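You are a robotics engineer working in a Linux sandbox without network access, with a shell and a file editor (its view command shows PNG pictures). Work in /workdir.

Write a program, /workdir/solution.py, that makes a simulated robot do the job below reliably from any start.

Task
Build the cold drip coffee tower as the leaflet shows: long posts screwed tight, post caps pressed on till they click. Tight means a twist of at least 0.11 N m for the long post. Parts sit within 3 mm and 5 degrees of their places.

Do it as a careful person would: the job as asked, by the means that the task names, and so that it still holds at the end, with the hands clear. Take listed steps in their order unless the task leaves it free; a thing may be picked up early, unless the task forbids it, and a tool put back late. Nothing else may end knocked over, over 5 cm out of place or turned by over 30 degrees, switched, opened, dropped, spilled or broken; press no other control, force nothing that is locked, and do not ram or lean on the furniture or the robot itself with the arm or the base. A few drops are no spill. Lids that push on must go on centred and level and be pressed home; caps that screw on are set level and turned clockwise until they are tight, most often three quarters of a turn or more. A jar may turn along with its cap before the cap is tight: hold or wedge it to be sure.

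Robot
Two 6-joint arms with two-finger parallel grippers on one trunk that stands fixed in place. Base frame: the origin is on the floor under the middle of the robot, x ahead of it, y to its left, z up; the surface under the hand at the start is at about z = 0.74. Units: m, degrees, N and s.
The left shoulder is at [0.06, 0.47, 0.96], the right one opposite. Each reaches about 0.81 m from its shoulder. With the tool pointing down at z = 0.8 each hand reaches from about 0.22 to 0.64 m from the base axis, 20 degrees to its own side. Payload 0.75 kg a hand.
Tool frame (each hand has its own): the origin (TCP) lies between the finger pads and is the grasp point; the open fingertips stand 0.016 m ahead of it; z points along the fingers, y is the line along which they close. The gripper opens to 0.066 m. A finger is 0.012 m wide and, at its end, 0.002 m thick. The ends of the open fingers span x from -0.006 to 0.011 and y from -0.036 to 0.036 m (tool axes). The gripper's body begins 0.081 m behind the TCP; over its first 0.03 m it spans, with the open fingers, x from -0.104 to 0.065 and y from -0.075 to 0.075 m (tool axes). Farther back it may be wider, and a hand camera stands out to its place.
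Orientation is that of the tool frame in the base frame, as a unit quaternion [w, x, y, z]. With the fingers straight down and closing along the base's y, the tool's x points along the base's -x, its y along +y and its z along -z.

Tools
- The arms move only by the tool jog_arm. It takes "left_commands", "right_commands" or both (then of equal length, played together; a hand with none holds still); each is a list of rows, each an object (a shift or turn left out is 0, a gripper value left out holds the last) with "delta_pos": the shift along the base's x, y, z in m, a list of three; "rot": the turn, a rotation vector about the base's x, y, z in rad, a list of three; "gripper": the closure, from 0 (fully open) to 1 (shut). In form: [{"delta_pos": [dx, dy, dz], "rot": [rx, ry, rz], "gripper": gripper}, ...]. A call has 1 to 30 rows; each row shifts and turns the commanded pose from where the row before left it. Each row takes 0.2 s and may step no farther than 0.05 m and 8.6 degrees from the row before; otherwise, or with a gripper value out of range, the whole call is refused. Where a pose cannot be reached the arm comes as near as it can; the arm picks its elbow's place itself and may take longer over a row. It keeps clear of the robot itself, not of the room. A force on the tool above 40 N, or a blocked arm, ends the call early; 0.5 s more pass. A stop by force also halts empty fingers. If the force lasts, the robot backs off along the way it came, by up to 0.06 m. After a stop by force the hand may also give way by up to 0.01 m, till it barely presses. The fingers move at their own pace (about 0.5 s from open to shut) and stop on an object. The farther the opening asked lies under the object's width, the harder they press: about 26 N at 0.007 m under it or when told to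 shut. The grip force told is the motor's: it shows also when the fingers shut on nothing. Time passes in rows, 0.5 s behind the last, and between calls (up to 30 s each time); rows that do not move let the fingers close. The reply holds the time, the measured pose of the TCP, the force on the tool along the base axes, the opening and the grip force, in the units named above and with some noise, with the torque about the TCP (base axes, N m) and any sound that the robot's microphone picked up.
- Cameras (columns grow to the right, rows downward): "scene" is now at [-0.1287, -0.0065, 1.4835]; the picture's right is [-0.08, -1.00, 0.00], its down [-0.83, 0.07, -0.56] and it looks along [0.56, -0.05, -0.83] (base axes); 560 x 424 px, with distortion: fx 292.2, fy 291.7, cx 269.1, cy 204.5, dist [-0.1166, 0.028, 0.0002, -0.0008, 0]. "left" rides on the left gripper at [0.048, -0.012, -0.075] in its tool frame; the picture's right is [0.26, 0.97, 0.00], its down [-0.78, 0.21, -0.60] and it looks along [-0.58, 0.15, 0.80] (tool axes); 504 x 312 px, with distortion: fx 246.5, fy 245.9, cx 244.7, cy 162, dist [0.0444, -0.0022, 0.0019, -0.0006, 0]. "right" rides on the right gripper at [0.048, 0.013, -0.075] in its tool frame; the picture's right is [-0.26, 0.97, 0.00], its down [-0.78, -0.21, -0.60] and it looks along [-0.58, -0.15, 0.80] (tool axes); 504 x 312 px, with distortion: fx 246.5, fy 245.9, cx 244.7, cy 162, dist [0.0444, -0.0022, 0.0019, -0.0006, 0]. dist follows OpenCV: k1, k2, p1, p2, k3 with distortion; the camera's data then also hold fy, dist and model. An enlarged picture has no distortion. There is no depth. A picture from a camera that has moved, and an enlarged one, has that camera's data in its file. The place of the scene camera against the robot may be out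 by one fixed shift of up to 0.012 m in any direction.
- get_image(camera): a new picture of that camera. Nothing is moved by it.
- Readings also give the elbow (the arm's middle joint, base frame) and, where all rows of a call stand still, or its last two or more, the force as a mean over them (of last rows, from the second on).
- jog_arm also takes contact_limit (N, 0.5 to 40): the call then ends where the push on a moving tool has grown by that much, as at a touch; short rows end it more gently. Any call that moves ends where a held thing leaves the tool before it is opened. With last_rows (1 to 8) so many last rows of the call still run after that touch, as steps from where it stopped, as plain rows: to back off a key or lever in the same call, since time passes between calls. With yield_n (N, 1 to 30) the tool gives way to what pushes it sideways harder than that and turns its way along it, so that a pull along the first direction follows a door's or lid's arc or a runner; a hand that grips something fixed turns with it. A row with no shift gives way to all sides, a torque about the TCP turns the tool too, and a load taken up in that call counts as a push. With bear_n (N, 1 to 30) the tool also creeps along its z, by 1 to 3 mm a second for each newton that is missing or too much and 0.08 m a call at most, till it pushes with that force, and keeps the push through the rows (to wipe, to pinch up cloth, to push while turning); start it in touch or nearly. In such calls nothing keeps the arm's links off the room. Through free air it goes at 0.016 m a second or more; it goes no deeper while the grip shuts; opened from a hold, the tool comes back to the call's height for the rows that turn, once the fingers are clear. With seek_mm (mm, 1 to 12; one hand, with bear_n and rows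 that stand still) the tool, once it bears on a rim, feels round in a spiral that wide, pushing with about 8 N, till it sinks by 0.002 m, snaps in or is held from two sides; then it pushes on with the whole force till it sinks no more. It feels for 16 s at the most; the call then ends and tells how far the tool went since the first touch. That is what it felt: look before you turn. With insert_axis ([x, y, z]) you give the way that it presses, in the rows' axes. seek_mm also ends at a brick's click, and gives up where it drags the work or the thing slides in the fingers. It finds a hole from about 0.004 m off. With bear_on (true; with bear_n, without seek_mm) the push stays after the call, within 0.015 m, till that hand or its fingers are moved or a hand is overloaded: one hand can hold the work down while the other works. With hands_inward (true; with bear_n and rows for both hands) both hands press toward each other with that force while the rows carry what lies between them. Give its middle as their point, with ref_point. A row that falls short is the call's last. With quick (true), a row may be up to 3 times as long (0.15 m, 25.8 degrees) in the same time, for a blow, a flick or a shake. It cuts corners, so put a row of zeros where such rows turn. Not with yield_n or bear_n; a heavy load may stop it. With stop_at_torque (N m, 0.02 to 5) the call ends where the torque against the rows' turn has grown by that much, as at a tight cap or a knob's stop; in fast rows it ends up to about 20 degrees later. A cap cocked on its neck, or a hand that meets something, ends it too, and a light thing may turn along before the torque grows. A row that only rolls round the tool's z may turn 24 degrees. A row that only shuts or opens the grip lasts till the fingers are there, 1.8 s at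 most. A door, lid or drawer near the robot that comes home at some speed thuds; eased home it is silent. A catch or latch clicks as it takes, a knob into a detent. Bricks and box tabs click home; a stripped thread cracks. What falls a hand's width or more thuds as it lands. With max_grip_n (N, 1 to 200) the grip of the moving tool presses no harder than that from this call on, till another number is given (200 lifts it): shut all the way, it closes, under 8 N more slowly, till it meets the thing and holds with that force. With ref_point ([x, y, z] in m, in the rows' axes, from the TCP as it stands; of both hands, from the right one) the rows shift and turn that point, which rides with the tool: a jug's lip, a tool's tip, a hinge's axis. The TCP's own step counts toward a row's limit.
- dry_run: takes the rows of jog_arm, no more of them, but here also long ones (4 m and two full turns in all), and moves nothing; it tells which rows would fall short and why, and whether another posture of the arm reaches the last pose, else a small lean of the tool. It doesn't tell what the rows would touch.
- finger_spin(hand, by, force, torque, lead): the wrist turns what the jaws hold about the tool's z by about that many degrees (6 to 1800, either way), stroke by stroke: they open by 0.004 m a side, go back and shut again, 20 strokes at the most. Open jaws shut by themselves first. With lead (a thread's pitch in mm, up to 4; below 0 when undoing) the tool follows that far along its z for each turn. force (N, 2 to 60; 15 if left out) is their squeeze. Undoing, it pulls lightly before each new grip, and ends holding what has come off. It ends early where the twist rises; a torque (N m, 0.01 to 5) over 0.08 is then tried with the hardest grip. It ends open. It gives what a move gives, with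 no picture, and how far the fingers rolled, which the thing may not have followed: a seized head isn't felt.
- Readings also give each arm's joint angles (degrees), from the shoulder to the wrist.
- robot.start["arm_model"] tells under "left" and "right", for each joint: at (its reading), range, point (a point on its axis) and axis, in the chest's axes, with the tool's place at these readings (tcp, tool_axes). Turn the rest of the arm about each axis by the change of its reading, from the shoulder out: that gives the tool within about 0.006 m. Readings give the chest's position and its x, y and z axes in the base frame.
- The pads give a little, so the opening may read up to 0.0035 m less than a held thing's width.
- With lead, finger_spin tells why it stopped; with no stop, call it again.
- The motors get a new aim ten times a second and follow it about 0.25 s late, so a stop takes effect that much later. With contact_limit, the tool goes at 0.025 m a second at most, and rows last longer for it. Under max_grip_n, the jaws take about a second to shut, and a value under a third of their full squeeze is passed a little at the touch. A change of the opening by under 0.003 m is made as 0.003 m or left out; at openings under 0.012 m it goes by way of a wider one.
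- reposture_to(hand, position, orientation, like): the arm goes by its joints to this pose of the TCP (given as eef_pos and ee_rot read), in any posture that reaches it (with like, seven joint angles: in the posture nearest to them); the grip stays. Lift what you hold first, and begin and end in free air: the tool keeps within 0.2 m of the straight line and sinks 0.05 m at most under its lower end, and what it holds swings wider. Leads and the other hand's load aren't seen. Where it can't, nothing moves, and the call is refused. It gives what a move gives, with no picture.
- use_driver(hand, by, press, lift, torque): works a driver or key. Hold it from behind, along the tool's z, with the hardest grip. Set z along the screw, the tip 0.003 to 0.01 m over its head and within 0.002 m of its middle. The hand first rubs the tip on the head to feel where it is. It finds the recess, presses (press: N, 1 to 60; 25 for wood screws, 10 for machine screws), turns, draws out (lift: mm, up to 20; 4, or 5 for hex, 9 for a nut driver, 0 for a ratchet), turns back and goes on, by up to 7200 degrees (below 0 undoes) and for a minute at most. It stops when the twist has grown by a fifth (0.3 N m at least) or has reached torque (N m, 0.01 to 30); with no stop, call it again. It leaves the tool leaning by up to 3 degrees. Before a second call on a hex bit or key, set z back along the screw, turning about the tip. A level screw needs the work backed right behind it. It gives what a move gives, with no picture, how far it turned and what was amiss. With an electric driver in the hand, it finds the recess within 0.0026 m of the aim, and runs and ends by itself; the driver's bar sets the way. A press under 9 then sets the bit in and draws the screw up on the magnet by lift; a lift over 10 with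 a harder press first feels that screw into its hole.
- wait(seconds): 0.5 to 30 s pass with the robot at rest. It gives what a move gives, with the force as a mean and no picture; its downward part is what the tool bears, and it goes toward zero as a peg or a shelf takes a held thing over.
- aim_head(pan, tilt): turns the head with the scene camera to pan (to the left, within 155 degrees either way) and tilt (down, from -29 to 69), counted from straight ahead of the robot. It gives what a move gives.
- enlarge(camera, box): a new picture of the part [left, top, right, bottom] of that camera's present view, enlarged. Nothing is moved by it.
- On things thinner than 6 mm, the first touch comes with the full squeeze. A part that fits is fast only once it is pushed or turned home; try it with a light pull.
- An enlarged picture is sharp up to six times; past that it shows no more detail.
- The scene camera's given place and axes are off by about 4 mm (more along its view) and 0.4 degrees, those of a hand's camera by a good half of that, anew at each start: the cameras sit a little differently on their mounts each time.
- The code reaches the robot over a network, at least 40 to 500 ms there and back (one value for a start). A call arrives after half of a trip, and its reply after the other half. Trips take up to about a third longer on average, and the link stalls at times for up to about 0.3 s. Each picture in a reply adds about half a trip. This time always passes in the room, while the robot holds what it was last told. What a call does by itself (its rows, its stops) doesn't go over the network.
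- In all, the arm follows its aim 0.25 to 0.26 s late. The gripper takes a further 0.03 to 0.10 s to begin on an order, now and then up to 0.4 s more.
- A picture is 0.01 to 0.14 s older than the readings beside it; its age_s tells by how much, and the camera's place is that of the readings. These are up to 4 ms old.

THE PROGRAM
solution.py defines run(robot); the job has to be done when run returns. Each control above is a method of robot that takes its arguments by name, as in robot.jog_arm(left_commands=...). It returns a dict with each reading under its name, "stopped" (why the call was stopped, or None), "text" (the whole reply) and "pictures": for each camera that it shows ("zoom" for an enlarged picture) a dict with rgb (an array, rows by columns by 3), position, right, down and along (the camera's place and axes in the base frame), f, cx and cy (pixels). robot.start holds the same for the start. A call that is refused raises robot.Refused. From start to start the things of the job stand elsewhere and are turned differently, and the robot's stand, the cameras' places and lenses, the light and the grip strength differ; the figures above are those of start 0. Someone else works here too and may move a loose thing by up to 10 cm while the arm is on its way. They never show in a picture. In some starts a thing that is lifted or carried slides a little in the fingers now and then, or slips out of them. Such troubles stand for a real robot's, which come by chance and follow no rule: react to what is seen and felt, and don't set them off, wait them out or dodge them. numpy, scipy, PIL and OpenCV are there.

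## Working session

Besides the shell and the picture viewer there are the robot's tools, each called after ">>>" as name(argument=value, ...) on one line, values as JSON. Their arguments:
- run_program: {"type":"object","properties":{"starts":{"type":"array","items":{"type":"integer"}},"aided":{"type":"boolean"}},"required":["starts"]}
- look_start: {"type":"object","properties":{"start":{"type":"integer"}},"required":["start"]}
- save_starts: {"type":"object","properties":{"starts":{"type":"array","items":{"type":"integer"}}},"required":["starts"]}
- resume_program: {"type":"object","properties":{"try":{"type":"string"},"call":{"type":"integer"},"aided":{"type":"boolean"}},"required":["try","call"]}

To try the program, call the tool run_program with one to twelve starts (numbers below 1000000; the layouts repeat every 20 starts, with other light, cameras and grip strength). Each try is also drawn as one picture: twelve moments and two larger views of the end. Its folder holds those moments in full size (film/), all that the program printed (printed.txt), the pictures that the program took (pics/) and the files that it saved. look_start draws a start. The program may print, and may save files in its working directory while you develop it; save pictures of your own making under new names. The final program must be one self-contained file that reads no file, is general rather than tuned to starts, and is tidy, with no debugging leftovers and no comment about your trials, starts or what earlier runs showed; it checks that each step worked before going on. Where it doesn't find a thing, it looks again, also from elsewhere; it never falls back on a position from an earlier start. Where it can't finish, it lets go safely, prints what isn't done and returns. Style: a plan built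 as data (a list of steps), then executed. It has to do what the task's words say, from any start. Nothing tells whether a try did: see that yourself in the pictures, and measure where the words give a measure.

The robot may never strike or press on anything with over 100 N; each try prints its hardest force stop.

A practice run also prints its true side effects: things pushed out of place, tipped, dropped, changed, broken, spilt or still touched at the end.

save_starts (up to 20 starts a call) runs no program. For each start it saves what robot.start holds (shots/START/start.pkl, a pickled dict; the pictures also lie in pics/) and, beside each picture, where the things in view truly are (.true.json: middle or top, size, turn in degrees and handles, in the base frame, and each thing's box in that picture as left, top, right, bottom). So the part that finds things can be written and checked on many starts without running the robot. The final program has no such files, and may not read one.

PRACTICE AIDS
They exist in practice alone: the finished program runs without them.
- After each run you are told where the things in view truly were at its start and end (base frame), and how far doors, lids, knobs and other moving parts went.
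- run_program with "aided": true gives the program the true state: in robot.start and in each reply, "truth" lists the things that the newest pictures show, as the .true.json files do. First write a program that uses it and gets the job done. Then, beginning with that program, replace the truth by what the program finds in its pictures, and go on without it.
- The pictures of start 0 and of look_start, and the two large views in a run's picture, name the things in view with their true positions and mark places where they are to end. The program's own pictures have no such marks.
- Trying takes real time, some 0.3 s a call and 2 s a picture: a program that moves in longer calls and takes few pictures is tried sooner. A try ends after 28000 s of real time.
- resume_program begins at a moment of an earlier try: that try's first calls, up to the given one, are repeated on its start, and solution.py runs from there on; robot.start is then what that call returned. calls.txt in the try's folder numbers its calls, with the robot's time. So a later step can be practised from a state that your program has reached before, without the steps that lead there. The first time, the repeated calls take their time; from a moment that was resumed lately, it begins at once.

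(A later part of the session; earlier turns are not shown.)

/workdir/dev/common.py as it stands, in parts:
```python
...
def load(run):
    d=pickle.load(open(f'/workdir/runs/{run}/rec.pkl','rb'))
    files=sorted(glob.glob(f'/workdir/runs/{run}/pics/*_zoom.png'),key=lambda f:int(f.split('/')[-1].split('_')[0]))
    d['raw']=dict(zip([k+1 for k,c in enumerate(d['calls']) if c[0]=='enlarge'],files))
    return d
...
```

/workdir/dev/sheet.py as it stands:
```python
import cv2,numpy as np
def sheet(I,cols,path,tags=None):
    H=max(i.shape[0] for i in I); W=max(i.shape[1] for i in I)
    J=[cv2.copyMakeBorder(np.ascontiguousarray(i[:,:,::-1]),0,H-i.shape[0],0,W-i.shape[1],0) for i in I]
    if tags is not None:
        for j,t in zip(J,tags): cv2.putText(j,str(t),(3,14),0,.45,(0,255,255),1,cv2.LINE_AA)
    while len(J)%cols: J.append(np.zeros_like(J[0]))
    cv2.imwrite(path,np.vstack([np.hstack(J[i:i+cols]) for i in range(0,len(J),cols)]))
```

```bash
cd /workdir; cat src/j_plan.py
```

```text
# ---------------------------------------------------------------- the job

UPRIGHT_REACH = 0.578
ATTEMPTS = 6
ELBOW_ROOM = Shape(5, rings=[(0, 70, 5)], tubes=[(0, 0, 70, 0, 5)])


@dataclass(frozen=True)
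class Seat:
    """The place of a part of this kind on the named parts of the tower.

    In millimetres from the foot of what carries it: entry is the height of its foot as it begins to go in,
    rest the height at which it comes to rest, home the height once it is made fast, x its place along the base.
    """
    kind: str
    onto: tuple
    entry: float
    rest: float
    home: float = None
    x: float = 0

    def pose(self, poses, height):
        mouths = [apply(poses[name], np.array([self.x, 0, self.entry]) * MM) for name in self.onto]
        along = mouths[0] - mouths[-1] if len(mouths) > 1 else poses["base"][:3, 0]
        return pose(np.mean(mouths, axis=0) - UP * (self.entry - height) * MM, UP * np.arctan2(along[1], along[0]))


SEATS = {
    "first long post": Seat("long post", ("base",), 34, 25.5, home=22, x=POST_X),
    "second long post": Seat("long post", ("base",), 34, 25.5, home=22, x=-POST_X),
    "carafe": Seat("carafe", ("base",), 22, 17),
    "lower shelf": Seat("shelf", ("first long post", "second long post"), 117, 90),
    "filter cup": Seat("filter cup", ("lower shelf",), 12, -8),
    "stem filter": Seat("stem filter", ("filter cup",), 56, 4.5),
    "first short post": Seat("short post", ("first long post",), 117, 102),
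    "second short post": Seat("short post", ("second long post",), 117, 102),
    "upper shelf": Seat("shelf", ("first short post", "second short post"), 92, 70),
    "first cap": Seat("cap", ("first short post",), 92, 84, home=82),
    "second cap": Seat("cap", ("second short post",), 92, 84, home=82),
    "water cup": Seat("water cup", ("upper shelf",), 12, -8),
    "lid": Seat("lid", ("water cup",), 72, 65),
}


class Job:
    """How far the tower has got, and the means to keep track of the parts and to get out of trouble."""

    def __init__(self, robot):
        self.rig = Rig(robot)
        self.world = self.rig.world
        self.boards = [self.world.add("mat"), self.world.add("leaflet")]
        self.base = self.world.add("base")
        self.kit = [self.world.add(seat.kind) for seat in SEATS.values()]
        self.tower, self.done, self.shunned, self.clicks_before = {"base": self.base}, [], [], {}
        self.calibrated = self.fresh = False

    def loose(self, kind=None):
        return [part for part in self.kit if part.known and part not in self.tower.values() and kind in (None, part.kind)]

    def poses(self):
        """The pose of each part of the finished tower."""
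        poses = {"base": self.world.where(self.base)}
        for name, seat in SEATS.items():
            poses[name] = self.world.where(self.tower[name]) if name in self.tower else seat.pose(poses, seat.rest)
        return poses

    def open_seats(self, part):
        """The poses in the tower into which a lost part may have dropped."""
        poses = self.poses()
        return [poses[name] for name, seat in SEATS.items() if seat.kind == part.kind and name not in self.tower
                and all(support in self.tower for support in seat.onto)]

    def survey(self, needed=None):
        """Brings the places of all parts up to date, unless nothing has been touched since the last time."""
        if not self.fresh:
            self.empty_hands()
            self.look_over()
        if not self.base.found:
            raise Setback("the base is not in sight")
        lost = [part for part in self.kit if not part.found]
        if not self.calibrated:
            for side in SIDES:
                calibrate(self.rig, side, self.base)
            sweep(self.rig, lost, self.open_seats)
            for post in self.loose("long post") + self.loose("short post"):
                self.world.restart(self.world.add("peg"), self.world.where(post), spread(0, 0))
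            self.calibrated = True
        if needed and not self.loose(needed):
            sweep(self.rig, [part for part in lost if part.kind == needed][:1], self.open_seats)
            if not self.loose(needed):
                raise Setback(f"no {needed} is in sight")
        self.fresh = True

    def look_over(self):
        """Checks every part in a picture from the head, and searches it for those that are not where they were."""
        rig, world = self.rig, self.world
        for side in SIDES:
            rig.park(side)
        world.loosen(world.table, spread(0, (0.4, 0.4, 0)))
        if not all(board.found for board in self.boards):
            plain = rig.take("scene")
            for board in self.boards:
                if not board.found:
                    find_board(world, plain, board)
        if not self.boards[0].found:
            raise Setback("the mat is not in sight")
        area = apply(world.where(self.boards[0]), MAT_AREA)
        picture = rig.overview(area)
        fit = observe(world, picture, [board for board in self.boards if board.found]).get(self.boards[1])
        if fit and fit.support < 0.3:
            find_board(world, rig.take("scene"), self.boards[1])
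        parts = sorted([self.base] + self.kit, key=lambda part: -part.shape.size)
        for part in parts:
            fit = observe(world, picture, [part]).get(part) if part.known else None
            if fit and not fit.good and part.carrier is world.table:
                trace("DOUBT", part.kind, fit.support, fit.count)
                part.found = find(world, picture, part, area) or not fit.bad
            elif not part.found:
                find(world, picture, part, area, hints=self.open_seats(part))
        for name in reversed(list(self.tower)[1:]):
            self.check_place(picture, name)
        for part, fallen in product(parts, (False, True)):
            if not part.found:
                find(world, picture, part, area, fallen, self.open_seats(part))
        trace("look", rig, picture, [])
        trace("SURVEY", self)

    def check_place(self, picture, name):
        """Strikes a part from the tower, with the steps that put it there, if the picture shows that it is gone."""
        world, part = self.world, self.tower[name]
        for slack in (0, spread(3, 2.5)):
            world.loosen(part, slack)
            fit = observe(world, picture, [part]).get(part)
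            if fit is None or not fit.bad:
                return
            trace("DOUBT", name, fit.support, fit.count)
        if not any(name in SEATS[other].onto for other in list(self.tower)[1:]):
            del self.tower[name]
            self.done = [step for step in self.done if step.name != name]
            part.found = False

    def in_the_way(self, shape, where):
        """The loose parts that a thing of this shape would meet at this pose or on its way down to it."""
        return [part for part in self.loose() if any(
            shape.distance(apply(inverse(shifted(where, UP * rise)) @ self.world.where(part), part.shape.skin())).min() < 4 * MM
            for rise in (0, 0.015, 0.03))]

    def future(self, part):
        """The last seat for a part of this kind, and the (shape, pose) of what is yet to be built before it."""
        poses, names = self.poses(), [name for name in SEATS if name not in self.tower]
        last = max(k for k, name in enumerate(names) if SEATS[name].kind == part.kind)
        return names[last], [(SHAPES[SEATS[name].kind], poses[name]) for name in names[:last]]

    def leg_for(self, part, name, later=None):
        rise = (SEATS[name].entry - SEATS[name].rest + 20) * MM
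        return plan_leg(self.world, part, self.poses()[name], rise, self.shunned, later)

    def leg_aside(self, part, keep_clear=()):
        name, later = self.future(part)
        return self.leg_for(part, name, later + list(keep_clear))

    def boxed_in(self, part):
        """Whether the tower will stand in the hand's way by the time that this part is needed."""
        where, obstacles = above_floor(self.world, part), Obstacles(self.world, self.loose(), self.future(part)[1])
        return (norm((where - self.world.where(self.base))[:2, 3]) < 0.2 and tilt(where) < 0.3 and
                not any(best_stance(obstacles, side, part.shape, where, grasp, LIFT)[0] < 7
                        for side, grasp in grips_for(part.shape) if grasp[2, 2] < -0.7))

    def next_leg(self, name):
        """The next carry towards filling this seat. It may first have to put another part aside."""
        kind, goal = SEATS[name].kind, self.poses()[name]
        blocking = self.in_the_way(SHAPES[kind], goal)
        wanted = [part for part in blocking if part.kind == kind] or self.loose(kind)
        for part in self.loose():
            if part.kind != kind and (part in blocking or self.boxed_in(part)) and (leg := self.leg_aside(part)):
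                return leg
        legs = list(filter(None, [self.leg_for(part, name) for part in wanted]))
        if legs:
            return min(legs, key=lambda leg: leg.cost)
        around = ELBOW_ROOM, pose(self.world.where(wanted[0])[:3, 3])
        for part in self.in_the_way(*around):
            if part is not wanted[0] and (leg := self.leg_aside(part, [around])):
                return leg
        raise Setback(f"there is no way to carry the {kind}")

    def take_up(self, leg):
        """Picks up the part for this carry, and sets it down again if the carry ends on the mat."""
        trace("LEG", self, leg)
        self.fresh = False
        self.shunned.append(leg)
        pick_up(self.rig, leg.side, leg.part, leg.grasp)
        trace("picked", to_twist(inverse(leg.part.local) @ inverse(leg.grasp)) / U, self.world.gap[leg.side], truth_of(self.rig, leg.part))
        if leg.relay:
            set_down(self.rig, leg.side, leg.part, leg.end)
            self.shunned.pop()

    def seated(self, name, part, height):
        """If the part sits in this seat as closely as the task asks, it is entered in the tower."""
        seat, world = SEATS[name], self.world
        wanted, support = seat.pose(self.poses(), height), self.tower[seat.onto[0]]
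        off = inverse(wanted) @ world.where(part)
        turn = np.arctan2(off[1, 0], off[0, 0])
        askew = part.shape.slab and abs(np.sin(turn)) > 0.07
        trace("SEATED?", name, off[:3, 3] / MM, round(tilt(off) / DEG, 1), truth_of(self.rig, part))
        if askew or norm(off[:2, 3]) > 3 * MM or abs(off[2, 3]) > 3 * MM or tilt(off) > 5 * DEG:
            return False
        world.hand_over(part, support)
        world.tie(part, support, inverse(world.where(support)) @ wanted @ about(2, turn),
                  spread((0.7, 0.7, 90), (0.5, 0.5, 1.5)))
        self.tower[name] = part
        return True

    def empty_hands(self):
        for side in SIDES:
            if part := self.world.held_by(side):
                leg = self.leg_aside(part)
                if leg is None:
                    raise Setback(f"there is no room to put the {part.kind} down")
                set_down(self.rig, side, part, leg.end)

    def recover(self):
        """After a setback: lets go of what is not carried, and draws the hands back from where they were."""
        rig, world = self.rig, self.world
        self.fresh = False
        for side in SIDES:
            relax(rig, side)
            part = world.held_by(side)
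            if part and not holds(rig, side, part):
                world.hand_over(part, world.table)
                part.found, part = False, None
            if part is None:
                rig.set_fingers(side, min(max(world.gap[side] + 14 * MM, 0.03), FULL_OPENING))
            hand = world.where(side)
            if Obstacles(world).room_for(hand[None], hand_points(world.gap[side]))[0] < 0.035:
                with suppress(Setback):
                    away = UP * LIFT if part else -hand[:3, 2] * 0.07
                    rig.slide(side, forward(side, within_reach(side, shifted(hand, away)))[0], step=5 * MM)


def bring_near(job, name, limit=UPRIGHT_REACH + 10 * MM):
    """Draws the base along until a hand that points straight down can reach the place of this long post."""
    world = job.world
    for _ in range(6):
        job.survey()
        stud = world.where(job.base) @ pose(np.array([SEATS[name].x, 0, SEATS[name].home]) * MM)
        side = nearest_arm(stud[:3, 3])
        way = (SHOULDER[side] - stud[:3, 3]) * [1, 1, 0]
        if norm(way) < limit:
            return
        shift = way * (1 - UPRIGHT_REACH / norm(way))
        swept = [(job.base.shape, shifted(world.where(job.base), shift * share)) for share in (0.5, 1, 1.3)]
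        legs = filter(None, (job.leg_aside(part, swept) for thing in swept for part in job.in_the_way(*thing)))
        if leg := next(legs, None):
            job.take_up(leg)
            continue
        handle = job.tower.get(name, job.base)
        piece = (SHAPES["peg"], stud) if handle is job.base else (handle.shape, shifted(stud, -UP * 0.035))
        job.fresh = False
        drag(job.rig, side, job.base, handle, grasp_among(world, side, handle, *piece, LEANS[2:5]), shift)
    raise Setback("the base does not come within reach")


def put_on(job, name):
    """Fetches a part and lowers it into its seat."""
    rig, seat = job.rig, SEATS[name]
    for _ in range(7):
        job.survey(seat.kind)
        if any(support not in job.tower for support in seat.onto):
            raise Setback("the tower has lost a part")
        if any(job.seated(name, part, seat.rest) for part in job.loose(seat.kind)):
            return
        leg = job.next_leg(name)
        job.clicks_before[name] = rig.clicks
        job.take_up(leg)
        if not leg.relay:
            break
    else:
        raise Setback(f"the {seat.kind} does not get to where it can be used")
    part, supports = leg.part, [job.base] + [job.tower[support] for support in seat.onto if support != "base"]
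    turn = inverse(job.poses()[name]) @ leg.end
    lower_into(rig, leg.side, part, lambda: job.poses()[name] @ turn, (seat.entry - seat.rest) * MM, supports)
    let_go(rig, leg.side, part, supports[-1])
    if rig.sees(leg.side, part, supports, both=True) is False or not job.seated(name, part, seat.rest):
        job.world.hand_over(part, job.world.table)
        raise Setback(f"the {seat.kind} does not sit in its place")


def screw_tight(job, name):
    post = job.tower[name]
    place = job.world.where(post)[:3, 3]
    if norm((place - SHOULDER[nearest_arm(place)])[:2]) > UPRIGHT_REACH + 19 * MM:
        bring_near(job, name)
    job.fresh = False
    screw_in(job.rig, post, job.base)
    if not job.seated(name, post, SEATS[name].home):
        raise Setback("the post is stiff, but not down on the base")


def press_home(job, name):
    cap = job.tower[name]
    job.fresh = False
    if job.rig.clicks == job.clicks_before.setdefault(name, job.rig.clicks):
        side = press_on(job.rig, cap, (4, 7, 10, 13, 16, 18, 20, 22, 24, 26))
        job.rig.sees(side, cap, [job.base, cap.carrier], both=True)
    if job.rig.clicks == job.clicks_before[name] or not job.seated(name, cap, SEATS[name].home):
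        raise Setback("the cap has not clicked home")


def inspect(job, _):
    """With the hands clear, checks that every part is still in its place."""
    job.fresh = False
    job.survey()
    if len(job.tower) <= len(SEATS):
        raise Setback("the tower has lost a part")


class Step(NamedTuple):
    action: Callable
    name: str

    def __str__(self):
        return f"{self.action.__name__.replace('_', ' ')}: {self.name}"


PLAN = [
    Step(bring_near, "first long post"),
    Step(put_on, "first long post"),
    Step(screw_tight, "first long post"),
    Step(bring_near, "second long post"),
    Step(put_on, "second long post"),
    Step(screw_tight, "second long post"),
    Step(put_on, "carafe"),
    Step(put_on, "lower shelf"),
    Step(put_on, "filter cup"),
    Step(put_on, "stem filter"),
    Step(put_on, "first short post"),
    Step(put_on, "second short post"),
    Step(put_on, "upper shelf"),
    Step(put_on, "first cap"),
    Step(press_home, "first cap"),
    Step(put_on, "second cap"),
    Step(press_home, "second cap"),
    Step(put_on, "water cup"),
    Step(put_on, "lid"),
    Step(inspect, "tower"),
]


def run(robot):
    job, setbacks = Job(robot), Counter()
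    while to_do := [step for step in PLAN if step not in job.done]:
        step = to_do[0]
        trace("STEP", job, step)
        try:
            if setbacks[step]:
                job.survey()
            if step == next(step for step in PLAN if step not in job.done):
                step.action(job, step.name)
                job.done.append(step)
        except (Setback, robot.Refused) as setback:
            print(f"{step}: {setback}")
            trace("SETBACK", step, setback)
            setbacks[step] += 1
            job.recover()
            if setbacks[step] == ATTEMPTS:
                break
    for wind_up in (job.empty_hands, *[partial(job.rig.park, side) for side in SIDES]):
        with suppress(Setback):
            wind_up()
    print("Not done: " + "; ".join(map(str, to_do)) if to_do else "The tower is built.")
```

```bash
cd /workdir; grep -n "STEP\|LEG\|SURVEY\|SETBACK\|DOUBT\|picked" runs/015_start2/log.txt | cut -c1-420 | head -90
```

```text
2:[2 1] STEP bring near: first long post cpu 1
6:[13 8] SURVEY lost [] tower 1 base [469  25 765] | long po [516 197 806] | long po [515 257 806] | carafe [306  36 780] | shelf [ 499 -321  753] | filter  [435 188 776] | stem fi [613 358 751] t99 | short p [ 524 -145  794] | short p [ 525 -205  794] | shelf [366 402 754] t5 | cap [472 261 757] | cap [ 376 -150  757] | water c [343 -52 784] | lid [ 442 -151  762]
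32:[40 93] STEP put on: first long post cpu 28
35:[40 93] LEG long post left  cost 0.0 grasp lean 0 from [516. 188. 748.] [-32.  46.  65.   0.  69.  13.] to [467.  86. 773.] [-43.  49.  53.  -0.  77.   1.]
50:[56 116] picked [ 0.78 -0.42 -0.33  0.6   0.2  -1.3 ] 0.0184 long post true [0.509, 0.188, 0.842] tilt 0 yaw -89.0 est-true [ 6.7 -1.2  0.1] tilt 0.5
71:[75 137] STEP screw tight: first long post cpu 30
110:[138 232] STEP bring near: second long post cpu 33
113:[147 236] SURVEY lost [] tower 2 base [466  16 764] | long po [515 246 807] | carafe [305  27 780] | shelf [ 498 -330  749] | filter  [435 178 777] | stem fi [614 347 753] t99 | short p [ 523 -154  791] | short p [ 525 -215  791] | shelf [368 393 755] t4 | cap [473 251 758] | cap [ 376 -159  755] | water c [343 -61 782] | lid [ 442 -161  759]
114:[147 236] STEP put on: second long post cpu 35
116:[147 236] LEG long post left  cost 1.0 grasp lean 30 from [515. 247. 749.] [-19.  30. 101. -39.  31.  72.] to [469. -54. 772.] [-51.  52.  53.  -4.  45.   8.]
129:[160 256] picked [ 1.59  0.82 -0.1  -1.29  1.39 -1.08] 0.0184 long post true [0.508, 0.247, 0.84] tilt 1 yaw -90.0 est-true [ 6.5 -1.7  0.6] tilt 1.0
150:[179 279] STEP screw tight: second long post cpu 38
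188:[242 385] STEP put on: carafe cpu 40
191:[251 389] SURVEY lost [] tower 3 base [459  13 764] | carafe [304  26 780] | shelf [ 496 -332  750] | filter  [435 176 777] | stem fi [614 345 753] t99 | short p [ 522 -156  792] | short p [ 523 -216  791] | shelf [368 391 755] t4 | cap [473 249 759] | cap [ 374 -160  755] | water c [342 -63 783] | lid [ 441 -162  760]
193:[251 389] LEG carafe left  cost 1.4 grasp lean 10 from [304.  26. 747.] [-61.  36.  88.   0.  47.  -1.] to [459.  13. 764.] [-49.  55.  48.   1.  67.  -3.]
205:[264 411] picked [-0.04  0.23  0.01 -0.56 -0.38 -0.96] 0.0544 carafe true [0.303, 0.026, 0.819] tilt 0 yaw -82.0 est-true [ 4.1 -1.9 -1.2] tilt 0.6
223:[281 430] STEP put on: lower shelf cpu 46
226:[290 436] SURVEY lost [] tower 4 base [459  13 764] | shelf [ 497 -332  750] | filter  [435 176 777] | stem fi [614 345 753] t99 | short p [ 521 -156  793] | short p [ 524 -217  791] | shelf [368 391 755] t4 | cap [473 249 758] | cap [ 375 -160  755] | water c [342 -63 783] | lid [ 441 -162  760]
229:[290 436] LEG shelf left  cost 1.9 grasp lean 20 from [368. 391. 749.] [ -2.  27. 118. -24.  51. -26.] to [459.  12. 860.] [ -44.   48.   52.  -16.   67. -129.]
241:[302 454] picked [ 0.35 -0.18 -0.11 -0.61  0.99  0.89] 0.0551 shelf true [0.362, 0.391, 0.788] tilt 6 yaw -137.0 est-true [ 7.5 -2.   1.5] tilt 5.4
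264:[322 478] STEP put on: filter cup cpu 51
267:[331 483] SURVEY lost [] tower 5 base [460  12 764] | shelf [ 497 -333  750] | filter  [435 176 776] | stem fi [615 345 752] t99 | short p [ 522 -157  792] | short p [ 525 -217  790] | cap [473 249 758] | cap [ 375 -161  755] | water c [342 -63 782] | lid [ 442 -163  760]
269:[331 483] LEG filter cup left  cost 1.5 grasp lean 20 from [435. 176. 748.] [-33.  31. 102. -23.  34.  60.] to [459.  12. 852.] [-46.  44.  56. -11.  63.  34.]
283:[345 504] picked [ 0.11  0.16 -0.11 -1.11 -0.69 -0.64] 0.05 filter cup true [0.43, 0.178, 0.811] tilt 0 yaw -175.0 est-true [ 6.3 -2.4 -0.1] tilt 0.4
306:[365 533] STEP put on: stem filter cpu 56
309:[374 538] SURVEY lost [] tower 6 base [460  12 764] | shelf [ 498 -333  750] | stem fi [615 345 752] t99 | short p [ 522 -157  792] | short p [ 525 -218  790] | cap [473 248 758] | cap [ 375 -161  755] | water c [343 -64 782] | lid [ 442 -163  760]
311:[374 538] LEG stem filter left RELAY cost 23.4 grasp lean 110 from [584. 342. 757.] [-13.  56.  59.   4.  56. -21.] to [465. 347. 763.] [-17.  35.  99.  -4.  35.  16.]
325:[389 561] picked [ -1.68   7.43   0.19 -14.06  -2.23  -7.11] 0.0126 stem filter true [0.605, 0.345, 0.787] tilt 99 yaw 98.0 est-true [14.7 -1.  -7.4] tilt 93.8
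335:[408 578] SURVEY lost [] tower 6 base [460  11 763] | shelf [ 498 -333  750] | stem fi [491 331 759] t100 | short p [ 523 -157  792] | short p [ 526 -218  790] | cap [473 248 757] | cap [ 376 -162  755] | water c [343 -64 782] | lid [ 442 -164  759]
337:[408 578] LEG stem filter left RELAY cost 15.3 grasp lean 75 from [464. 345. 764.] [-20.  59.  54.   4.  92.   8.] to [317.  48. 746.] [ -81.   63.   65.   65.   97. -133.]
349:[420 596] picked [-0.58  0.07  0.3   0.02  0.19  0.3 ] 0.0126 stem filter true [0.482, 0.334, 0.794] tilt 99 yaw 63.0 est-true [ 8.3 -3.2 -0.7] tilt 99.8
358:[440 621] DOUBT stem filter 0.18746212 169
360:[440 621] SURVEY lost ['stem filter'] tower 6 base [460  11 761] | shelf [ 498 -333  747] | short p [ 523 -157  789] | short p [ 526 -218  787] | cap [474 248 754] | cap [ 376 -162  752] | water c [343 -64 779] | lid [ 442 -164  757]
364:[443 641] LEG water cup left RELAY cost 6.0 grasp lean 10 from [343. -64. 743.] [-62.  55.  50.   1.  65.  -3.] to [337.  69. 744.] [-55.  32.  94.  -1.  44.   6.]
378:[458 666] picked [ 0.86 -0.87 -0.05  0.16  0.58 -2.18] 0.0503 water cup true [0.34, -0.06, 0.819] tilt 1 yaw 98.0 est-true [ 5.2 -2.5 -5.2] tilt 0.5
388:[477 685] DOUBT stem filter 0.1852171 152
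390:[477 685] SURVEY lost ['stem filter'] tower 6 base [460  12 761] | shelf [ 498 -333  746] | short p [ 523 -157  789] | short p [ 524 -217  788] | cap [474 249 754] | cap [ 376 -161  752] | water c [335  67 780] | lid [ 442 -163  757]
413:[502 783] SETBACK put on: stem filter no stem filter is in sight
414:[505 789] STEP put on: stem filter cpu 117
417:[514 795] SURVEY lost ['stem filter'] tower 6 base [459  11 761] | shelf [ 495 -333  748] | short p [ 522 -158  789] | short p [ 523 -218  789] | cap [473 248 755] | cap [ 375 -162  752] | water c [335  67 781] | lid [ 441 -164  757]
440:[539 890] SETBACK put on: stem filter no stem filter is in sight
441:[542 895] STEP put on: stem filter cpu 145
444:[551 901] SURVEY lost ['stem filter'] tower 6 base [459  11 761] | shelf [ 495 -333  749] | short p [ 521 -158  790] | short p [ 522 -218  789] | cap [473 247 755] | cap [ 374 -162  752] | water c [335  67 781] | lid [ 441 -164  757]
467:[576 997] SETBACK put on: stem filter no stem filter is in sight
468:[578 1001] STEP put on: stem filter cpu 175
471:[587 1007] SURVEY lost ['stem filter'] tower 6 base [459  11 761] | shelf [ 495 -333  749] | short p [ 521 -158  790] | short p [ 522 -218  790] | cap [473 247 755] | cap [ 374 -162  753] | water c [334  67 781] | lid [ 440 -164  757]
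494:[612 1104] SETBACK put on: stem filter no stem filter is in sight
495:[614 1108] STEP put on: stem filter cpu 206
498:[623 1114] SURVEY lost ['stem filter'] tower 6 base [459  11 761] | shelf [ 495 -333  749] | short p [ 521 -158  790] | short p [ 522 -218  790] | cap [473 247 755] | cap [ 374 -162  753] | water c [334  67 781] | lid [ 440 -164  758]
521:[648 1211] SETBACK put on: stem filter no stem filter is in sight
522:[650 1215] STEP put on: stem filter cpu 237
525:[659 1221] SURVEY lost ['stem filter'] tower 6 base [459  11 761] | shelf [ 495 -334  749] | short p [ 521 -158  790] | short p [ 522 -218  790] | cap [473 247 755] | cap [ 374 -162  753] | water c [334  67 781] | lid [ 440 -164  758]
548:[684 1319] SETBACK put on: stem filter no stem filter is in sight
```

```bash
cd /workdir; sed -n 306,388p runs/015_start2/log.txt | cut -c1-330; ls runs/015_start2 runs/015_start2/ov | head -30; cat dev/ov.py; cat dev/mk.sh; cat dev/common.py
```

```text
[365 533] STEP put on: stem filter cpu 56
[366 538]   move left 18 q [  0 -20  99   0 102  -2] dq [-0.63  0.21 -2.19  0.36  0.85 -0.1 ] dp [ 3.3 -1.4 10.3] w +-+++- F [ 9 -1  6] 
[374 538] look scene 1400 mat:0.95/124/0.3 MOVED leafle:0.88/47/3.2 base:1.00/112/0.1 shelf:0.99/251/0.1 shelf:0.95/135/3.8 longpo:0.96/46/0.6 longpo:0.98/46/0.6 shortp:0.91/98/0.8 shortp:0.94/98/0.7 waterc:0.88/162/0.8 carafe:0.86/62/0.8 filter:0.96/126/0.6 stemfi:0.88/144/1.4 lid:0.92/198/0.5 cap:0.89/81/1.0 cap:0.88/82/0.8
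[374 538] SURVEY lost [] tower 6 base [460  12 764] | shelf [ 498 -333  750] | stem fi [615 345 752] t99 | short p [ 522 -157  792] | short p [ 525 -218  790] | cap [473 248 758] | cap [ 375 -161  755] | water c [343 -64 782] | lid [ 442 -163  760]
[374 538] SEATED? stem filter [ 332.94 -120.89  -99.11] 99.8 stem filter true [0.605, 0.348, 0.752] tilt 99 yaw 98.0 est-true [ 9.7 -3.2 -0.4] tilt 99.8
[374 538] LEG stem filter left RELAY cost 23.4 grasp lean 110 from [584. 342. 757.] [-13.  56.  59.   4.  56. -21.] to [465. 347. 763.] [-17.  35.  99.  -4.  35.  16.]
[375 548]   move left 15 q [-13  49  63   4  61 -23] dq [-0.1  -0.17  1.29 -0.04 -0.37 -0.14] dp [-5.3  0.  -5. ] w -+-+-- F [-17   4   3] 
[377 550] look left 395 MOVED *stemfi:0.74/110/1.9
[378 551]   move left 1 q [-13  52  58   4  64 -23] dq [-0.21  0.05 -0.13  0.22 -0.04 -0.41] dp [ 0.4 -1.6  0.3] w ++--++ F [-19   4   1] 
[379 552]   move left 4 q [-13  56  57   4  62 -23] dq [ 0.03 -0.05  0.11  0.17  0.28 -0.26] dp [-1.1  1.2 -0.1] w ++---+ F [-19   4   4] 
[380 552] look left 344 *stemfi:0.73/105/0.1
[381 554]   move left 4 q [-13  57  57   3  61 -22] dq [ 0.24 -0.06  0.16 -0.64 -0.02  0.56] dp [-0.6  0.6 -0.3] w ++---+ F [-20   4   5] 
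[382 555]   move left 1 q [-13  56  57   4  61 -22] dq [ 0.04 -0.11  0.22  0.22 -0.51  0.42] dp [1.1 0.8 0.2] w -+-+-- F [-10   3   4] 
[383 556]   move left 1 q [-13  56  57   3  61 -23] dq [-0.18 -0.08  0.14 -0.05  0.09 -0.34] dp [-1.2 -1.7  0.1] w -+--+- F [-21   5   3] 
[385 558] look left 329 MOVED *stemfi:0.70/72/2.7
[386 560]   move left 5 q [-13  56  55   3  63 -23] dq [-0.01  0.82 -0.94 -0.04  0.6  -0.08] dp [ 0.3 -0.2 -3.6] w ----++ F [ 6 -1 -8] 
[387 561]   move left 3 q [-13  53  56   3  65 -23] dq [-0.01 -0.2   0.34  0.07 -0.24 -0.16] dp [-0.3  0.1  0.3] w --+-++ F [20 -5 -7] 
[388 561] look left 402 *stemfi:0.74/74/0.9
[389 561] look scene 1904 *stemfi:0.77/86/5.3
[389 561] picked [ -1.68   7.43   0.19 -14.06  -2.23  -7.11] 0.0126 stem filter true [0.605, 0.345, 0.787] tilt 99 yaw 98.0 est-true [14.7 -1.  -7.4] tilt 93.8
[390 564]   move left 8 q [-17  32  93  -1  53   9] dq [ 0.36 -0.3  -0.06 -0.66  0.01  0.67] dp [1.4 0.6 2.7] w --+--+ F [16 -6 -6] 
[391 564] look left 402 MOVED *stemfi:0.70/48/2.0
[392 564] look scene 1902 !*stemfi:0.54/94/3.8
[393 567]   move left 7 q [-18  38  88   0  57   9] dq [ 0.08 -0.51  0.16  0.16  0.28  0.2 ] dp [-0.   1.2  3.6] w -+-++- F [-10   3   1] 
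[394 569]   move left 8 q [-18  40  88   0  55   9] dq [-0.02 -0.41 -0.1   0.07 -0.26 -0.32] dp [ 2.8 -0.9  3.7] w -+---- F [-9  3  9] 
[398 574]   move left 5 q [-18  35  87   0  61   8] dq [-0.07  0.37  0.14  0.13 -0.28 -0.17] dp [-0.8  0.1 -3.7] w 0--0+0 F [-1  0 -9] 
[399 574] look left 410 *stemfi:0.84/80/1.1
[400 578]   move left 13 q [  0 -19  99   0 102  -2] dq [-0.48  0.85 -1.8  -0.02  0.54 -0.25] dp [ 5.1 -2.1  5.5] w +-+-+- F [10 -1  5] 
[408 578] look scene 1400 mat:0.92/124/0.4 leafle:0.85/44/2.7 base:1.00/113/0.3 shelf:0.99/251/0.1 shelf:0.98/135/3.0 longpo:0.93/46/0.7 longpo:0.93/46/0.6 shortp:0.94/98/0.8 shortp:0.96/98/0.7 waterc:0.89/162/0.9 carafe:0.89/64/0.6 filter:0.95/126/0.3 stemfi:0.84/156/1.9 lid:0.88/198/0.8 cap:0.92/81/0.9 cap:0.89/82/0.9
[408 578] SURVEY lost [] tower 6 base [460  11 763] | shelf [ 498 -333  750] | stem fi [491 331 759] t100 | short p [ 523 -157  792] | short p [ 526 -218  790] | cap [473 248 757] | cap [ 376 -162  755] | water c [343 -64 782] | lid [ 442 -164  759]
[408 578] SEATED? stem filter [334.88  -0.92 -91.61] 100.2 stem filter true [0.482, 0.334, 0.76] tilt 99 yaw 63.0 est-true [ 9.2 -3.3 -1.5] tilt 100.2
[408 578] LEG stem filter left RELAY cost 15.3 grasp lean 75 from [464. 345. 764.] [-20.  59.  54.   4.  92.   8.] to [317.  48. 746.] [ -81.   63.   65.   65.   97. -133.]
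[409 587]   move left 15 q [-20  60  43   3 104   6] dq [-0.01 -0.86  2.7   0.11 -1.37 -0.58] dp [-4.5  2.  -4.3] w -+-+++ F [-18   6   4] 
[410 587] look left 406 *stemfi:0.82/94/1.3
[411 588]   move left 1 q [-20  60  44   3 102   7] dq [-0.09  0.2  -0.33  0.03 -0.16  0.28] dp [ 1.1 -1.1 -0.8] w --++-+ F [20 -7 -3] 
[412 590]   move left 4 q [-20  59  53   3  95   6] dq [ 0.04  0.2  -0.26 -0.01  0.11  0.21] dp [ 0.4  0.2 -0.6] w +-++-- F [25 -9 -7] 
[413 590] look left 349 *stemfi:0.83/83/0.8
[414 592]   move left 4 q [-20  58  55   3  94   6] dq [ 0.06  0.12 -0.29 -0.04  0.17  0.17] dp [0.6 0.1 0.2] w +-++-- F [23 -8 -6] 
[416 593] look left 336 *stemfi:0.81/52/1.0
[417 595]   move left 5 q [-20  56  56   3  94   5] dq [-0.02 -0.35  0.8   0.02 -0.43 -0.42] dp [-1.6  0.5 -0.4] w +-++++ F [19 -7 -8] 
[418 596]   move left 3 q [-20  55  55   3  97   6] dq [ 0.03  0.25 -0.27 -0.04  0.15 -0.2 ] dp [ 0.2  0.  -1. ] w +--+++ F [ 0  0 -7] 
[419 596] look left 406 *stemfi:0.78/50/0.9
[420 596] look scene 1907 *stemfi:0.81/106/3.1
[420 596] picked [-0.58  0.07  0.3   0.02  0.19  0.3 ] 0.0126 stem filter true [0.482, 0.334, 0.794] tilt 99 yaw 63.0 est-true [ 8.3 -3.2 -0.7] tilt 99.8
[422 605]   move left 31 q [ -81   58   68   66  100 -131] dq [ 0.16 -0.2   0.47  0.6   0.04  1.54] dp [1.9 1.3 1.8] w -++--- F [-1  4  3] 
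[423 605] look left 406 shelf:0.80/34/2.6 longpo:1.00/18/1.1 cap:0.78/77/1.1 MOVED *stemfi:0.73/62/1.6
[424 605] look scene 1993 *stemfi:0.92/37/2.6
[425 607]   move left 6 q [ -81   59   67   64   99 -133] dq [ 0.29 -1.58  0.22  0.37  0.86  1.73] dp [ 2.5  0.  14.7] w -+---- F [-2 16  7] 
[426 610]   move left 13 q [ -81   59   67   64   99 -133] dq [ 0.31 -3.    0.76  0.39  1.22  2.28] dp [ 2.6 -0.4 25.4] w -+---- F [-3 14  7] 
[430 615]   move left 5 q [ -85   58   59   64  107 -124] dq [ 0.08 -1.03  0.28  0.14  0.02 -0.04] dp [ 0.9 -0.4  7.8] w -+--++ F [-1 18  4] 
[431 615] look left 624 !shelf:0.73/22/2.7 cap:0.86/59/1.1
[432 621]   move left 22 q [  0 -20 100   0 102  -4] dq [-0.94  0.35 -1.31  0.33  0.72 -1.99] dp [ 1.8 -2.8  5.2] w +-+--+ F [10 -1  8] 
[440 621] DOUBT stem filter 0.18746212 169
[440 621] look scene 1400 mat:0.90/124/0.3 leafle:1.00/32/2.8 base:1.00/115/0.5 shelf:0.99/251/0.1 shelf:1.00/135/2.6 longpo:0.96/46/0.7 longpo:0.98/46/0.6 shortp:0.92/98/0.7 shortp:0.97/98/0.6 waterc:0.91/162/0.8 carafe:0.83/64/0.6 filter:0.93/126/0.3 lid:0.91/198/0.7 cap:0.91/81/0.8 cap:0.89/82/0.9
[440 621] SURVEY lost ['stem filter'] tower 6 base [460  11 761] | shelf [ 498 -333  747] | short p [ 523 -157  789] | short p [ 526 -218  787] | cap [474 248 754] | cap [ 376 -162  752] | water c [343 -64 779] | lid [ 442 -164  757]
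[442 641]   move left 32 q [-56  10 113  -1  29 160] dq [-0.06 -0.47  0.77  0.12  0.16 -0.45] dp [-2.8  3.7 -1.2] w -++--+ F [ 2 -3  4] 
[443 641] look left 362 base:1.00/34/0.9 waterc:0.89/100/0.9 !*stemfi:0.41/58/0.9 !*stemfi:0.37/85/1.3 !*stemfi:0.37/123/1.0 !*stemfi:0.38/133/1.3 !*stemfi:0.36/114/1.9 !*stemfi:0.50/97/2.3 !*stemfi:0.53/69/1.6 !*stemfi:0.23/168/0.6 !*stemfi:0.33/103/0.8 !*stemfi:0.61/91/0.9 !*stemfi:0.36/42/0.9 *stemfi:0.73/96/2.2 !*stemfi:0.47
[443 641] SEATED? stem filter [-107.47  169.98  -95.31] 102.3 stem filter true [0.299, 0.098, 0.76] tilt 99 yaw -81.0 est-true [  18.5 -191.9   -8.9] tilt 102.3
[443 641] LEG water cup left RELAY cost 6.0 grasp lean 10 from [343. -64. 743.] [-62.  55.  50.   1.  65.  -3.] to [337.  69. 744.] [-55.  32.  94.  -1.  44.   6.]
[444 651]   move left 25 q [-62  50  50   1  73  -4] dq [ 0.06  1.1  -1.37  0.23  1.22  0.46] dp [ 1.2  0.8 -4.2] w -+-++- F [-11  21   0] 
[446 653] look left 369 base:1.00/46/0.7 shortp:1.00/14/0.3 *waterc:0.96/136/0.5 !stemfi:0.38/81/0.8 lid:0.91/188/0.3 cap:0.94/81/1.4
[447 655]   move left 1 q [-62  50  51   1  71  -4] dq [-0.04  0.23 -0.67 -0.16  0.45  0.03] dp [-0.3 -1.3  1.2] w --+--- F [ 11 -21  -2] 
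[448 656]   move left 4 q [-62  53  52   1  66  -4] dq [-0.06 -0.65  1.32  0.02 -1.11 -0.06] dp [-0.9  0.5 -0.1] w ++-+-- F [-6 12  4] 
[449 656] look left 311 base:1.00/35/0.2 shortp:1.00/20/0.4 shortp:1.00/14/0.6 *waterc:0.99/142/0.2 !stemfi:0.59/80/2.2 lid:0.91/172/0.2 cap:0.90/39/1.0
[450 658]   move left 4 q [-62  55  50   1  67  -4] dq [-0.09  0.21 -0.17  0.17  0.36 -0.19] dp [-0.8  0.7 -1.4] w ++-++- F [-12  22   1] 
[451 660]   move left 1 q [-62  55  50   1  67  -4] dq [-0.    0.36 -0.51 -0.26  0.28  0.1 ] dp [-0.5 -0.8 -1.1] w +-+--+ F [  7 -15  -5] 
[452 661]   move left 1 q [-62  55  51   1  67  -4] dq [ 0.03  0.24 -0.06  0.11  0.05  0.1 ] dp [ 0.3  0.8 -2.2] w +-++-- F [ 14 -26  -5] 
[454 662] look left 297 base:1.00/31/0.1 !stemfi:0.58/86/4.1 lid:0.88/146/0.1 cap:1.00/14/0.2 *waterc:1.00/131/1.8
[455 665]   move left 5 q [-62  54  50   1  69  -5] dq [ 0.06  0.42 -0.51  0.01  0.5  -0.19] dp [ 0.4  0.7 -1.8] w +--++- F [ 1 -3 -8] 
[456 666]   move left 3 q [-62  52  49   1  71  -4] dq [ 0.06 -0.03  0.29  0.18 -0.55  0.17] dp [ 1.4 -0.  -1.1] w ---+++ F [ 0 -1 -8] 
[457 666] look left 348 base:1.00/37/0.3 shortp:1.00/16/0.2 !stemfi:0.41/69/1.7 *waterc:0.98/134/0.9
[458 666] look scene 1909 *waterc:0.88/76/1.9
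[458 666] picked [ 0.86 -0.87 -0.05  0.16  0.58 -2.18] 0.0503 water cup true [0.34, -0.06, 0.819] tilt 1 yaw 98.0 est-true [ 5.2 -2.5 -5.2] tilt 0.5
[459 669]   move left 8 q [-55  28  93   0  51   3] dq [ 0.   -0.48  0.31 -0.59  0.1   0.32] dp [-2.   0.2  2.4] w +++--+ F [ 6 -8  0] 
[460 669] look left 348 base:1.00/45/0.7 *waterc:0.98/131/0.4
[461 669] look scene 1936 *waterc:0.89/63/2.4
[462 672]   move left 6 q [-55  30  94   1  47   2] dq [ 0.12 -0.94 -0.08  0.34  0.34 -0.19] dp [ 2.5 -0.3  8.1] w ++++-- F [ 1 -2  5] 
[463 675] CALL jog_arm {} left joints allow a turn about the tool's z of: [170.0, -170.0] | heard: thud
[463 675]   move left 10 q [-55  32  95   0  45   3] dq [-0.08 -0.53  0.21 -0.21 -0.05  0.32] dp [-0.8 -0.9  3.5] w -++--+ F [ 1  0 11] 
[467 680]   move left 6 q [-55  26  95   0  51   3] dq [-0.15  0.43 -0.16  0.08  0.15 -0.04] dp [-1.  -0.3 -2.8] w 0-+0+0 F [  9 -11  -5] 
[468 680] look left 369 base:1.00/105/0.5 *waterc:0.99/137/0.8 !stemfi:0.00/37/0.0 cap:1.00/38/1.7
[469 685]   move left 17 q [  0 -20 100   0 101  -3] dq [-0.56  0.22 -0.87 -0.31  0.07 -0.78] dp [ 2.6 -3.4  3.5] w +-+-+- F [ 8 -1  3] 
[477 685] DOUBT stem filter 0.1852171 152
runs/015_start2:
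calls.txt
ck
film
film.png
log.txt
ov
pics
printed.txt
rec.pkl
solution.py

runs/015_start2/ov:
013.jpg
013_raw.png
015.jpg
017.jpg
019.jpg
021.jpg
024.jpg
026.jpg
029.jpg
031.jpg
033.jpg
035.jpg
038.jpg
040.jpg
044.jpg
047.jpg
052.jpg
import sys,cv2,pickle; sys.path.insert(0,'/workdir/dev')
from sheet import sheet
import glob
run=sys.argv[1]; I=[];T=[]
calls=pickle.load(open(f'/workdir/runs/{run}/rec.pkl','rb'))['calls']
files=sorted(glob.glob(f'/workdir/runs/{run}/pics/*_zoom.png'),key=lambda f:int(f.split('/')[-1].split('_')[0]))
raw=dict(zip([k+1 for k,c in enumerate(calls) if c[0]=='enlarge'],files))
for a in sys.argv[2:]:
    f=raw[int(a[1:])] if a[0]=='r' else f'/workdir/runs/{run}/ov/{int(a):03d}.jpg'
    I.append(cv2.imread(f)[:,:,::-1]); T.append(a)
sheet(I,3 if len(I)!=4 else 2,'/workdir/pics/a.png',T)
#!/bin/sh
# usage: mk.sh experiment.py
cd /workdir; cat src/[a-y]_*.py "$@" dev/devtools.py > solution.py; python3 -m py_compile solution.py
import sys,pickle,time,glob,json; sys.path.insert(0,'/workdir/dev')
from sheet import sheet
for _f in sorted(glob.glob('/workdir/src/[a-y]_*.py')): exec(compile(open(_f).read(),_f,'exec'))
from scipy.spatial.transform import Rotation as Ro
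np.set_printoptions(precision=2,suppress=True,linewidth=220)
KIND={'drip tower base':'base','small carafe':'carafe','tower shelf':'shelf','wooden lid':'lid','post cap':'cap','grey drying mat':'mat','coffee tower leaflet':'leaflet'}
def rpose(r,h):
    w,x,y,z=r[h+'_ee_rot']; m=pose(r[h+'_eef_pos']); m[:3,:3]=Ro.from_quat([x,y,z,w]).as_matrix(); return m
def rj(r,h): return np.radians(np.array(r[h+'_joint angles'])[[0,1,3,4,5,6]])*([-1,1,1,-1,1,-1] if h=='left' else 1)
L=[]
def trace(what,*a):
    if what=="fit": L.append(a[1:])
def draw(pic,L):
    im=pic.rgb.copy(); im[pic.covered>0]//=2
    for part,fit,ok in L:
        for x,y in visible_outline(pic,part.shape,fit.where)[0]: cv2.circle(im,(int(x*16),int(y*16)),12,(0,255,0) if ok else (255,0,0),-1,cv2.LINE_AA,4)
    return im
U=np.repeat([DEG,MM],3)
def load(run):
    d=pickle.load(open(f'/workdir/runs/{run}/rec.pkl','rb'))
    files=sorted(glob.glob(f'/workdir/runs/{run}/pics/*_zoom.png'),key=lambda f:int(f.split('/')[-1].split('_')[0]))
    d['raw']=dict(zip([k+1 for k,c in enumerate(d['calls']) if c[0]=='enlarge'],files))
    return d
def picture_of(d,r): return Picture(r['camera'],cv2.imread(d['raw'][r['call']])[:,:,::-1].copy(),r['given'],r['focal'],r['centre'])
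def world_from(r):
    w=World()
    for h in SIDES: w.note_arm(h,r['reading'][h],r['joints'][h],r['gap'][h])
    for k,W,c in r['parts']:
        p=w.add(k); w.restart(p,W,spread(.1,.1))
        if c: w.hand_over(p,c)
    return w
def overview(run):
    d=pickle.load(open(f'/workdir/runs/{run}/overview.pkl','rb'))
    return Picture('scene',np.load(f'/workdir/runs/{run}/overview.npy').astype(np.float32),*d['over']),Picture('scene',*d['plain']),d
```

```bash
cd /workdir; python3 dev/ov.py 015_start2 419 420 423 424 431 443; python3 - <<'E'
import pickle
d=pickle.load(open('/workdir/runs/015_start2/rec.pkl','rb'))
for k in range(418,432):
    n,a,r=d['calls'][k]
    for t in r.get('truth') or []:
        if t['name']=='stem filter': print(k+1,n,t, r.get('left_eef_pos'), r.get('left_finger_gap'))
E
```

```text
419 enlarge {'name': 'stem filter', 'centre': [0.482, 0.334, 0.794], 'size': [0.032, 0.032, 0.062], 'yaw': 63.0, 'tilt': 99, 'foot_top_z': [0.77, 0.817]} None None
420 enlarge {'name': 'stem filter', 'centre': [0.482, 0.334, 0.794], 'size': [0.032, 0.032, 0.062], 'yaw': 63.0, 'tilt': 99, 'foot_top_z': [0.771, 0.817]} None None
421 jog_arm {'name': 'stem filter', 'centre': [0.314, 0.051, 0.831], 'size': [0.032, 0.032, 0.062], 'yaw': 109.0, 'tilt': 2, 'foot_top_z': [0.799, 0.863]} [0.3098, 0.05, 0.8611] 0.0126
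422 jog_arm {'name': 'stem filter', 'centre': [0.314, 0.053, 0.816], 'size': [0.032, 0.032, 0.062], 'yaw': 109.0, 'tilt': 2, 'foot_top_z': [0.785, 0.848]} [0.3095, 0.0515, 0.8465] 0.0126
423 enlarge {'name': 'stem filter', 'centre': [0.314, 0.053, 0.816], 'size': [0.032, 0.032, 0.062], 'yaw': 109.0, 'tilt': 2, 'foot_top_z': [0.785, 0.848]} None None
424 enlarge {'name': 'stem filter', 'centre': [0.314, 0.053, 0.816], 'size': [0.032, 0.032, 0.062], 'yaw': 109.0, 'tilt': 2, 'foot_top_z': [0.785, 0.848]} None None
425 jog_arm {'name': 'stem filter', 'centre': [0.313, 0.05, 0.803], 'size': [0.032, 0.032, 0.062], 'yaw': 110.0, 'tilt': 1, 'foot_top_z': [0.771, 0.834]} [0.3093, 0.0493, 0.8332] 0.0126
426 jog_arm {'name': 'stem filter', 'centre': [0.313, 0.049, 0.802], 'size': [0.032, 0.032, 0.062], 'yaw': 110.0, 'tilt': 1, 'foot_top_z': [0.771, 0.834]} [0.3095, 0.0488, 0.8329] 0.0126
427 jog_arm {'name': 'stem filter', 'centre': [0.314, 0.05, 0.816], 'size': [0.032, 0.032, 0.062], 'yaw': 110.0, 'tilt': 1, 'foot_top_z': [0.784, 0.847]} [0.3103, 0.049, 0.8461] 0.0126
428 jog_arm {'name': 'stem filter', 'centre': [0.315, 0.051, 0.829], 'size': [0.032, 0.032, 0.062], 'yaw': 110.0, 'tilt': 3, 'foot_top_z': [0.798, 0.861]} [0.3109, 0.049, 0.8594] 0.0126
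429 jog_arm {'name': 'stem filter', 'centre': [0.299, 0.098, 0.76], 'size': [0.032, 0.032, 0.062], 'yaw': -81.0, 'tilt': 99, 'foot_top_z': [0.739, 0.781]} [0.311, 0.0491, 0.8607] 0.0255
430 jog_arm {'name': 'stem filter', 'centre': [0.299, 0.098, 0.76], 'size': [0.032, 0.032, 0.062], 'yaw': -81.0, 'tilt': 99, 'foot_top_z': [0.739, 0.781]} [0.2703, 0.0239, 0.881] 0.0255
431 enlarge {'name': 'stem filter', 'centre': [0.299, 0.098, 0.76], 'size': [0.032, 0.032, 0.062], 'yaw': -81.0, 'tilt': 99, 'foot_top_z': [0.739, 0.781]} None None
432 jog_arm {'name': 'stem filter', 'centre': [0.299, 0.098, 0.76], 'size': [0.032, 0.032, 0.062], 'yaw': -81.0, 'tilt': 99, 'foot_top_z': [0.739, 0.781]} [0.3016, 0.4689, 1.1163] 0.0255
```

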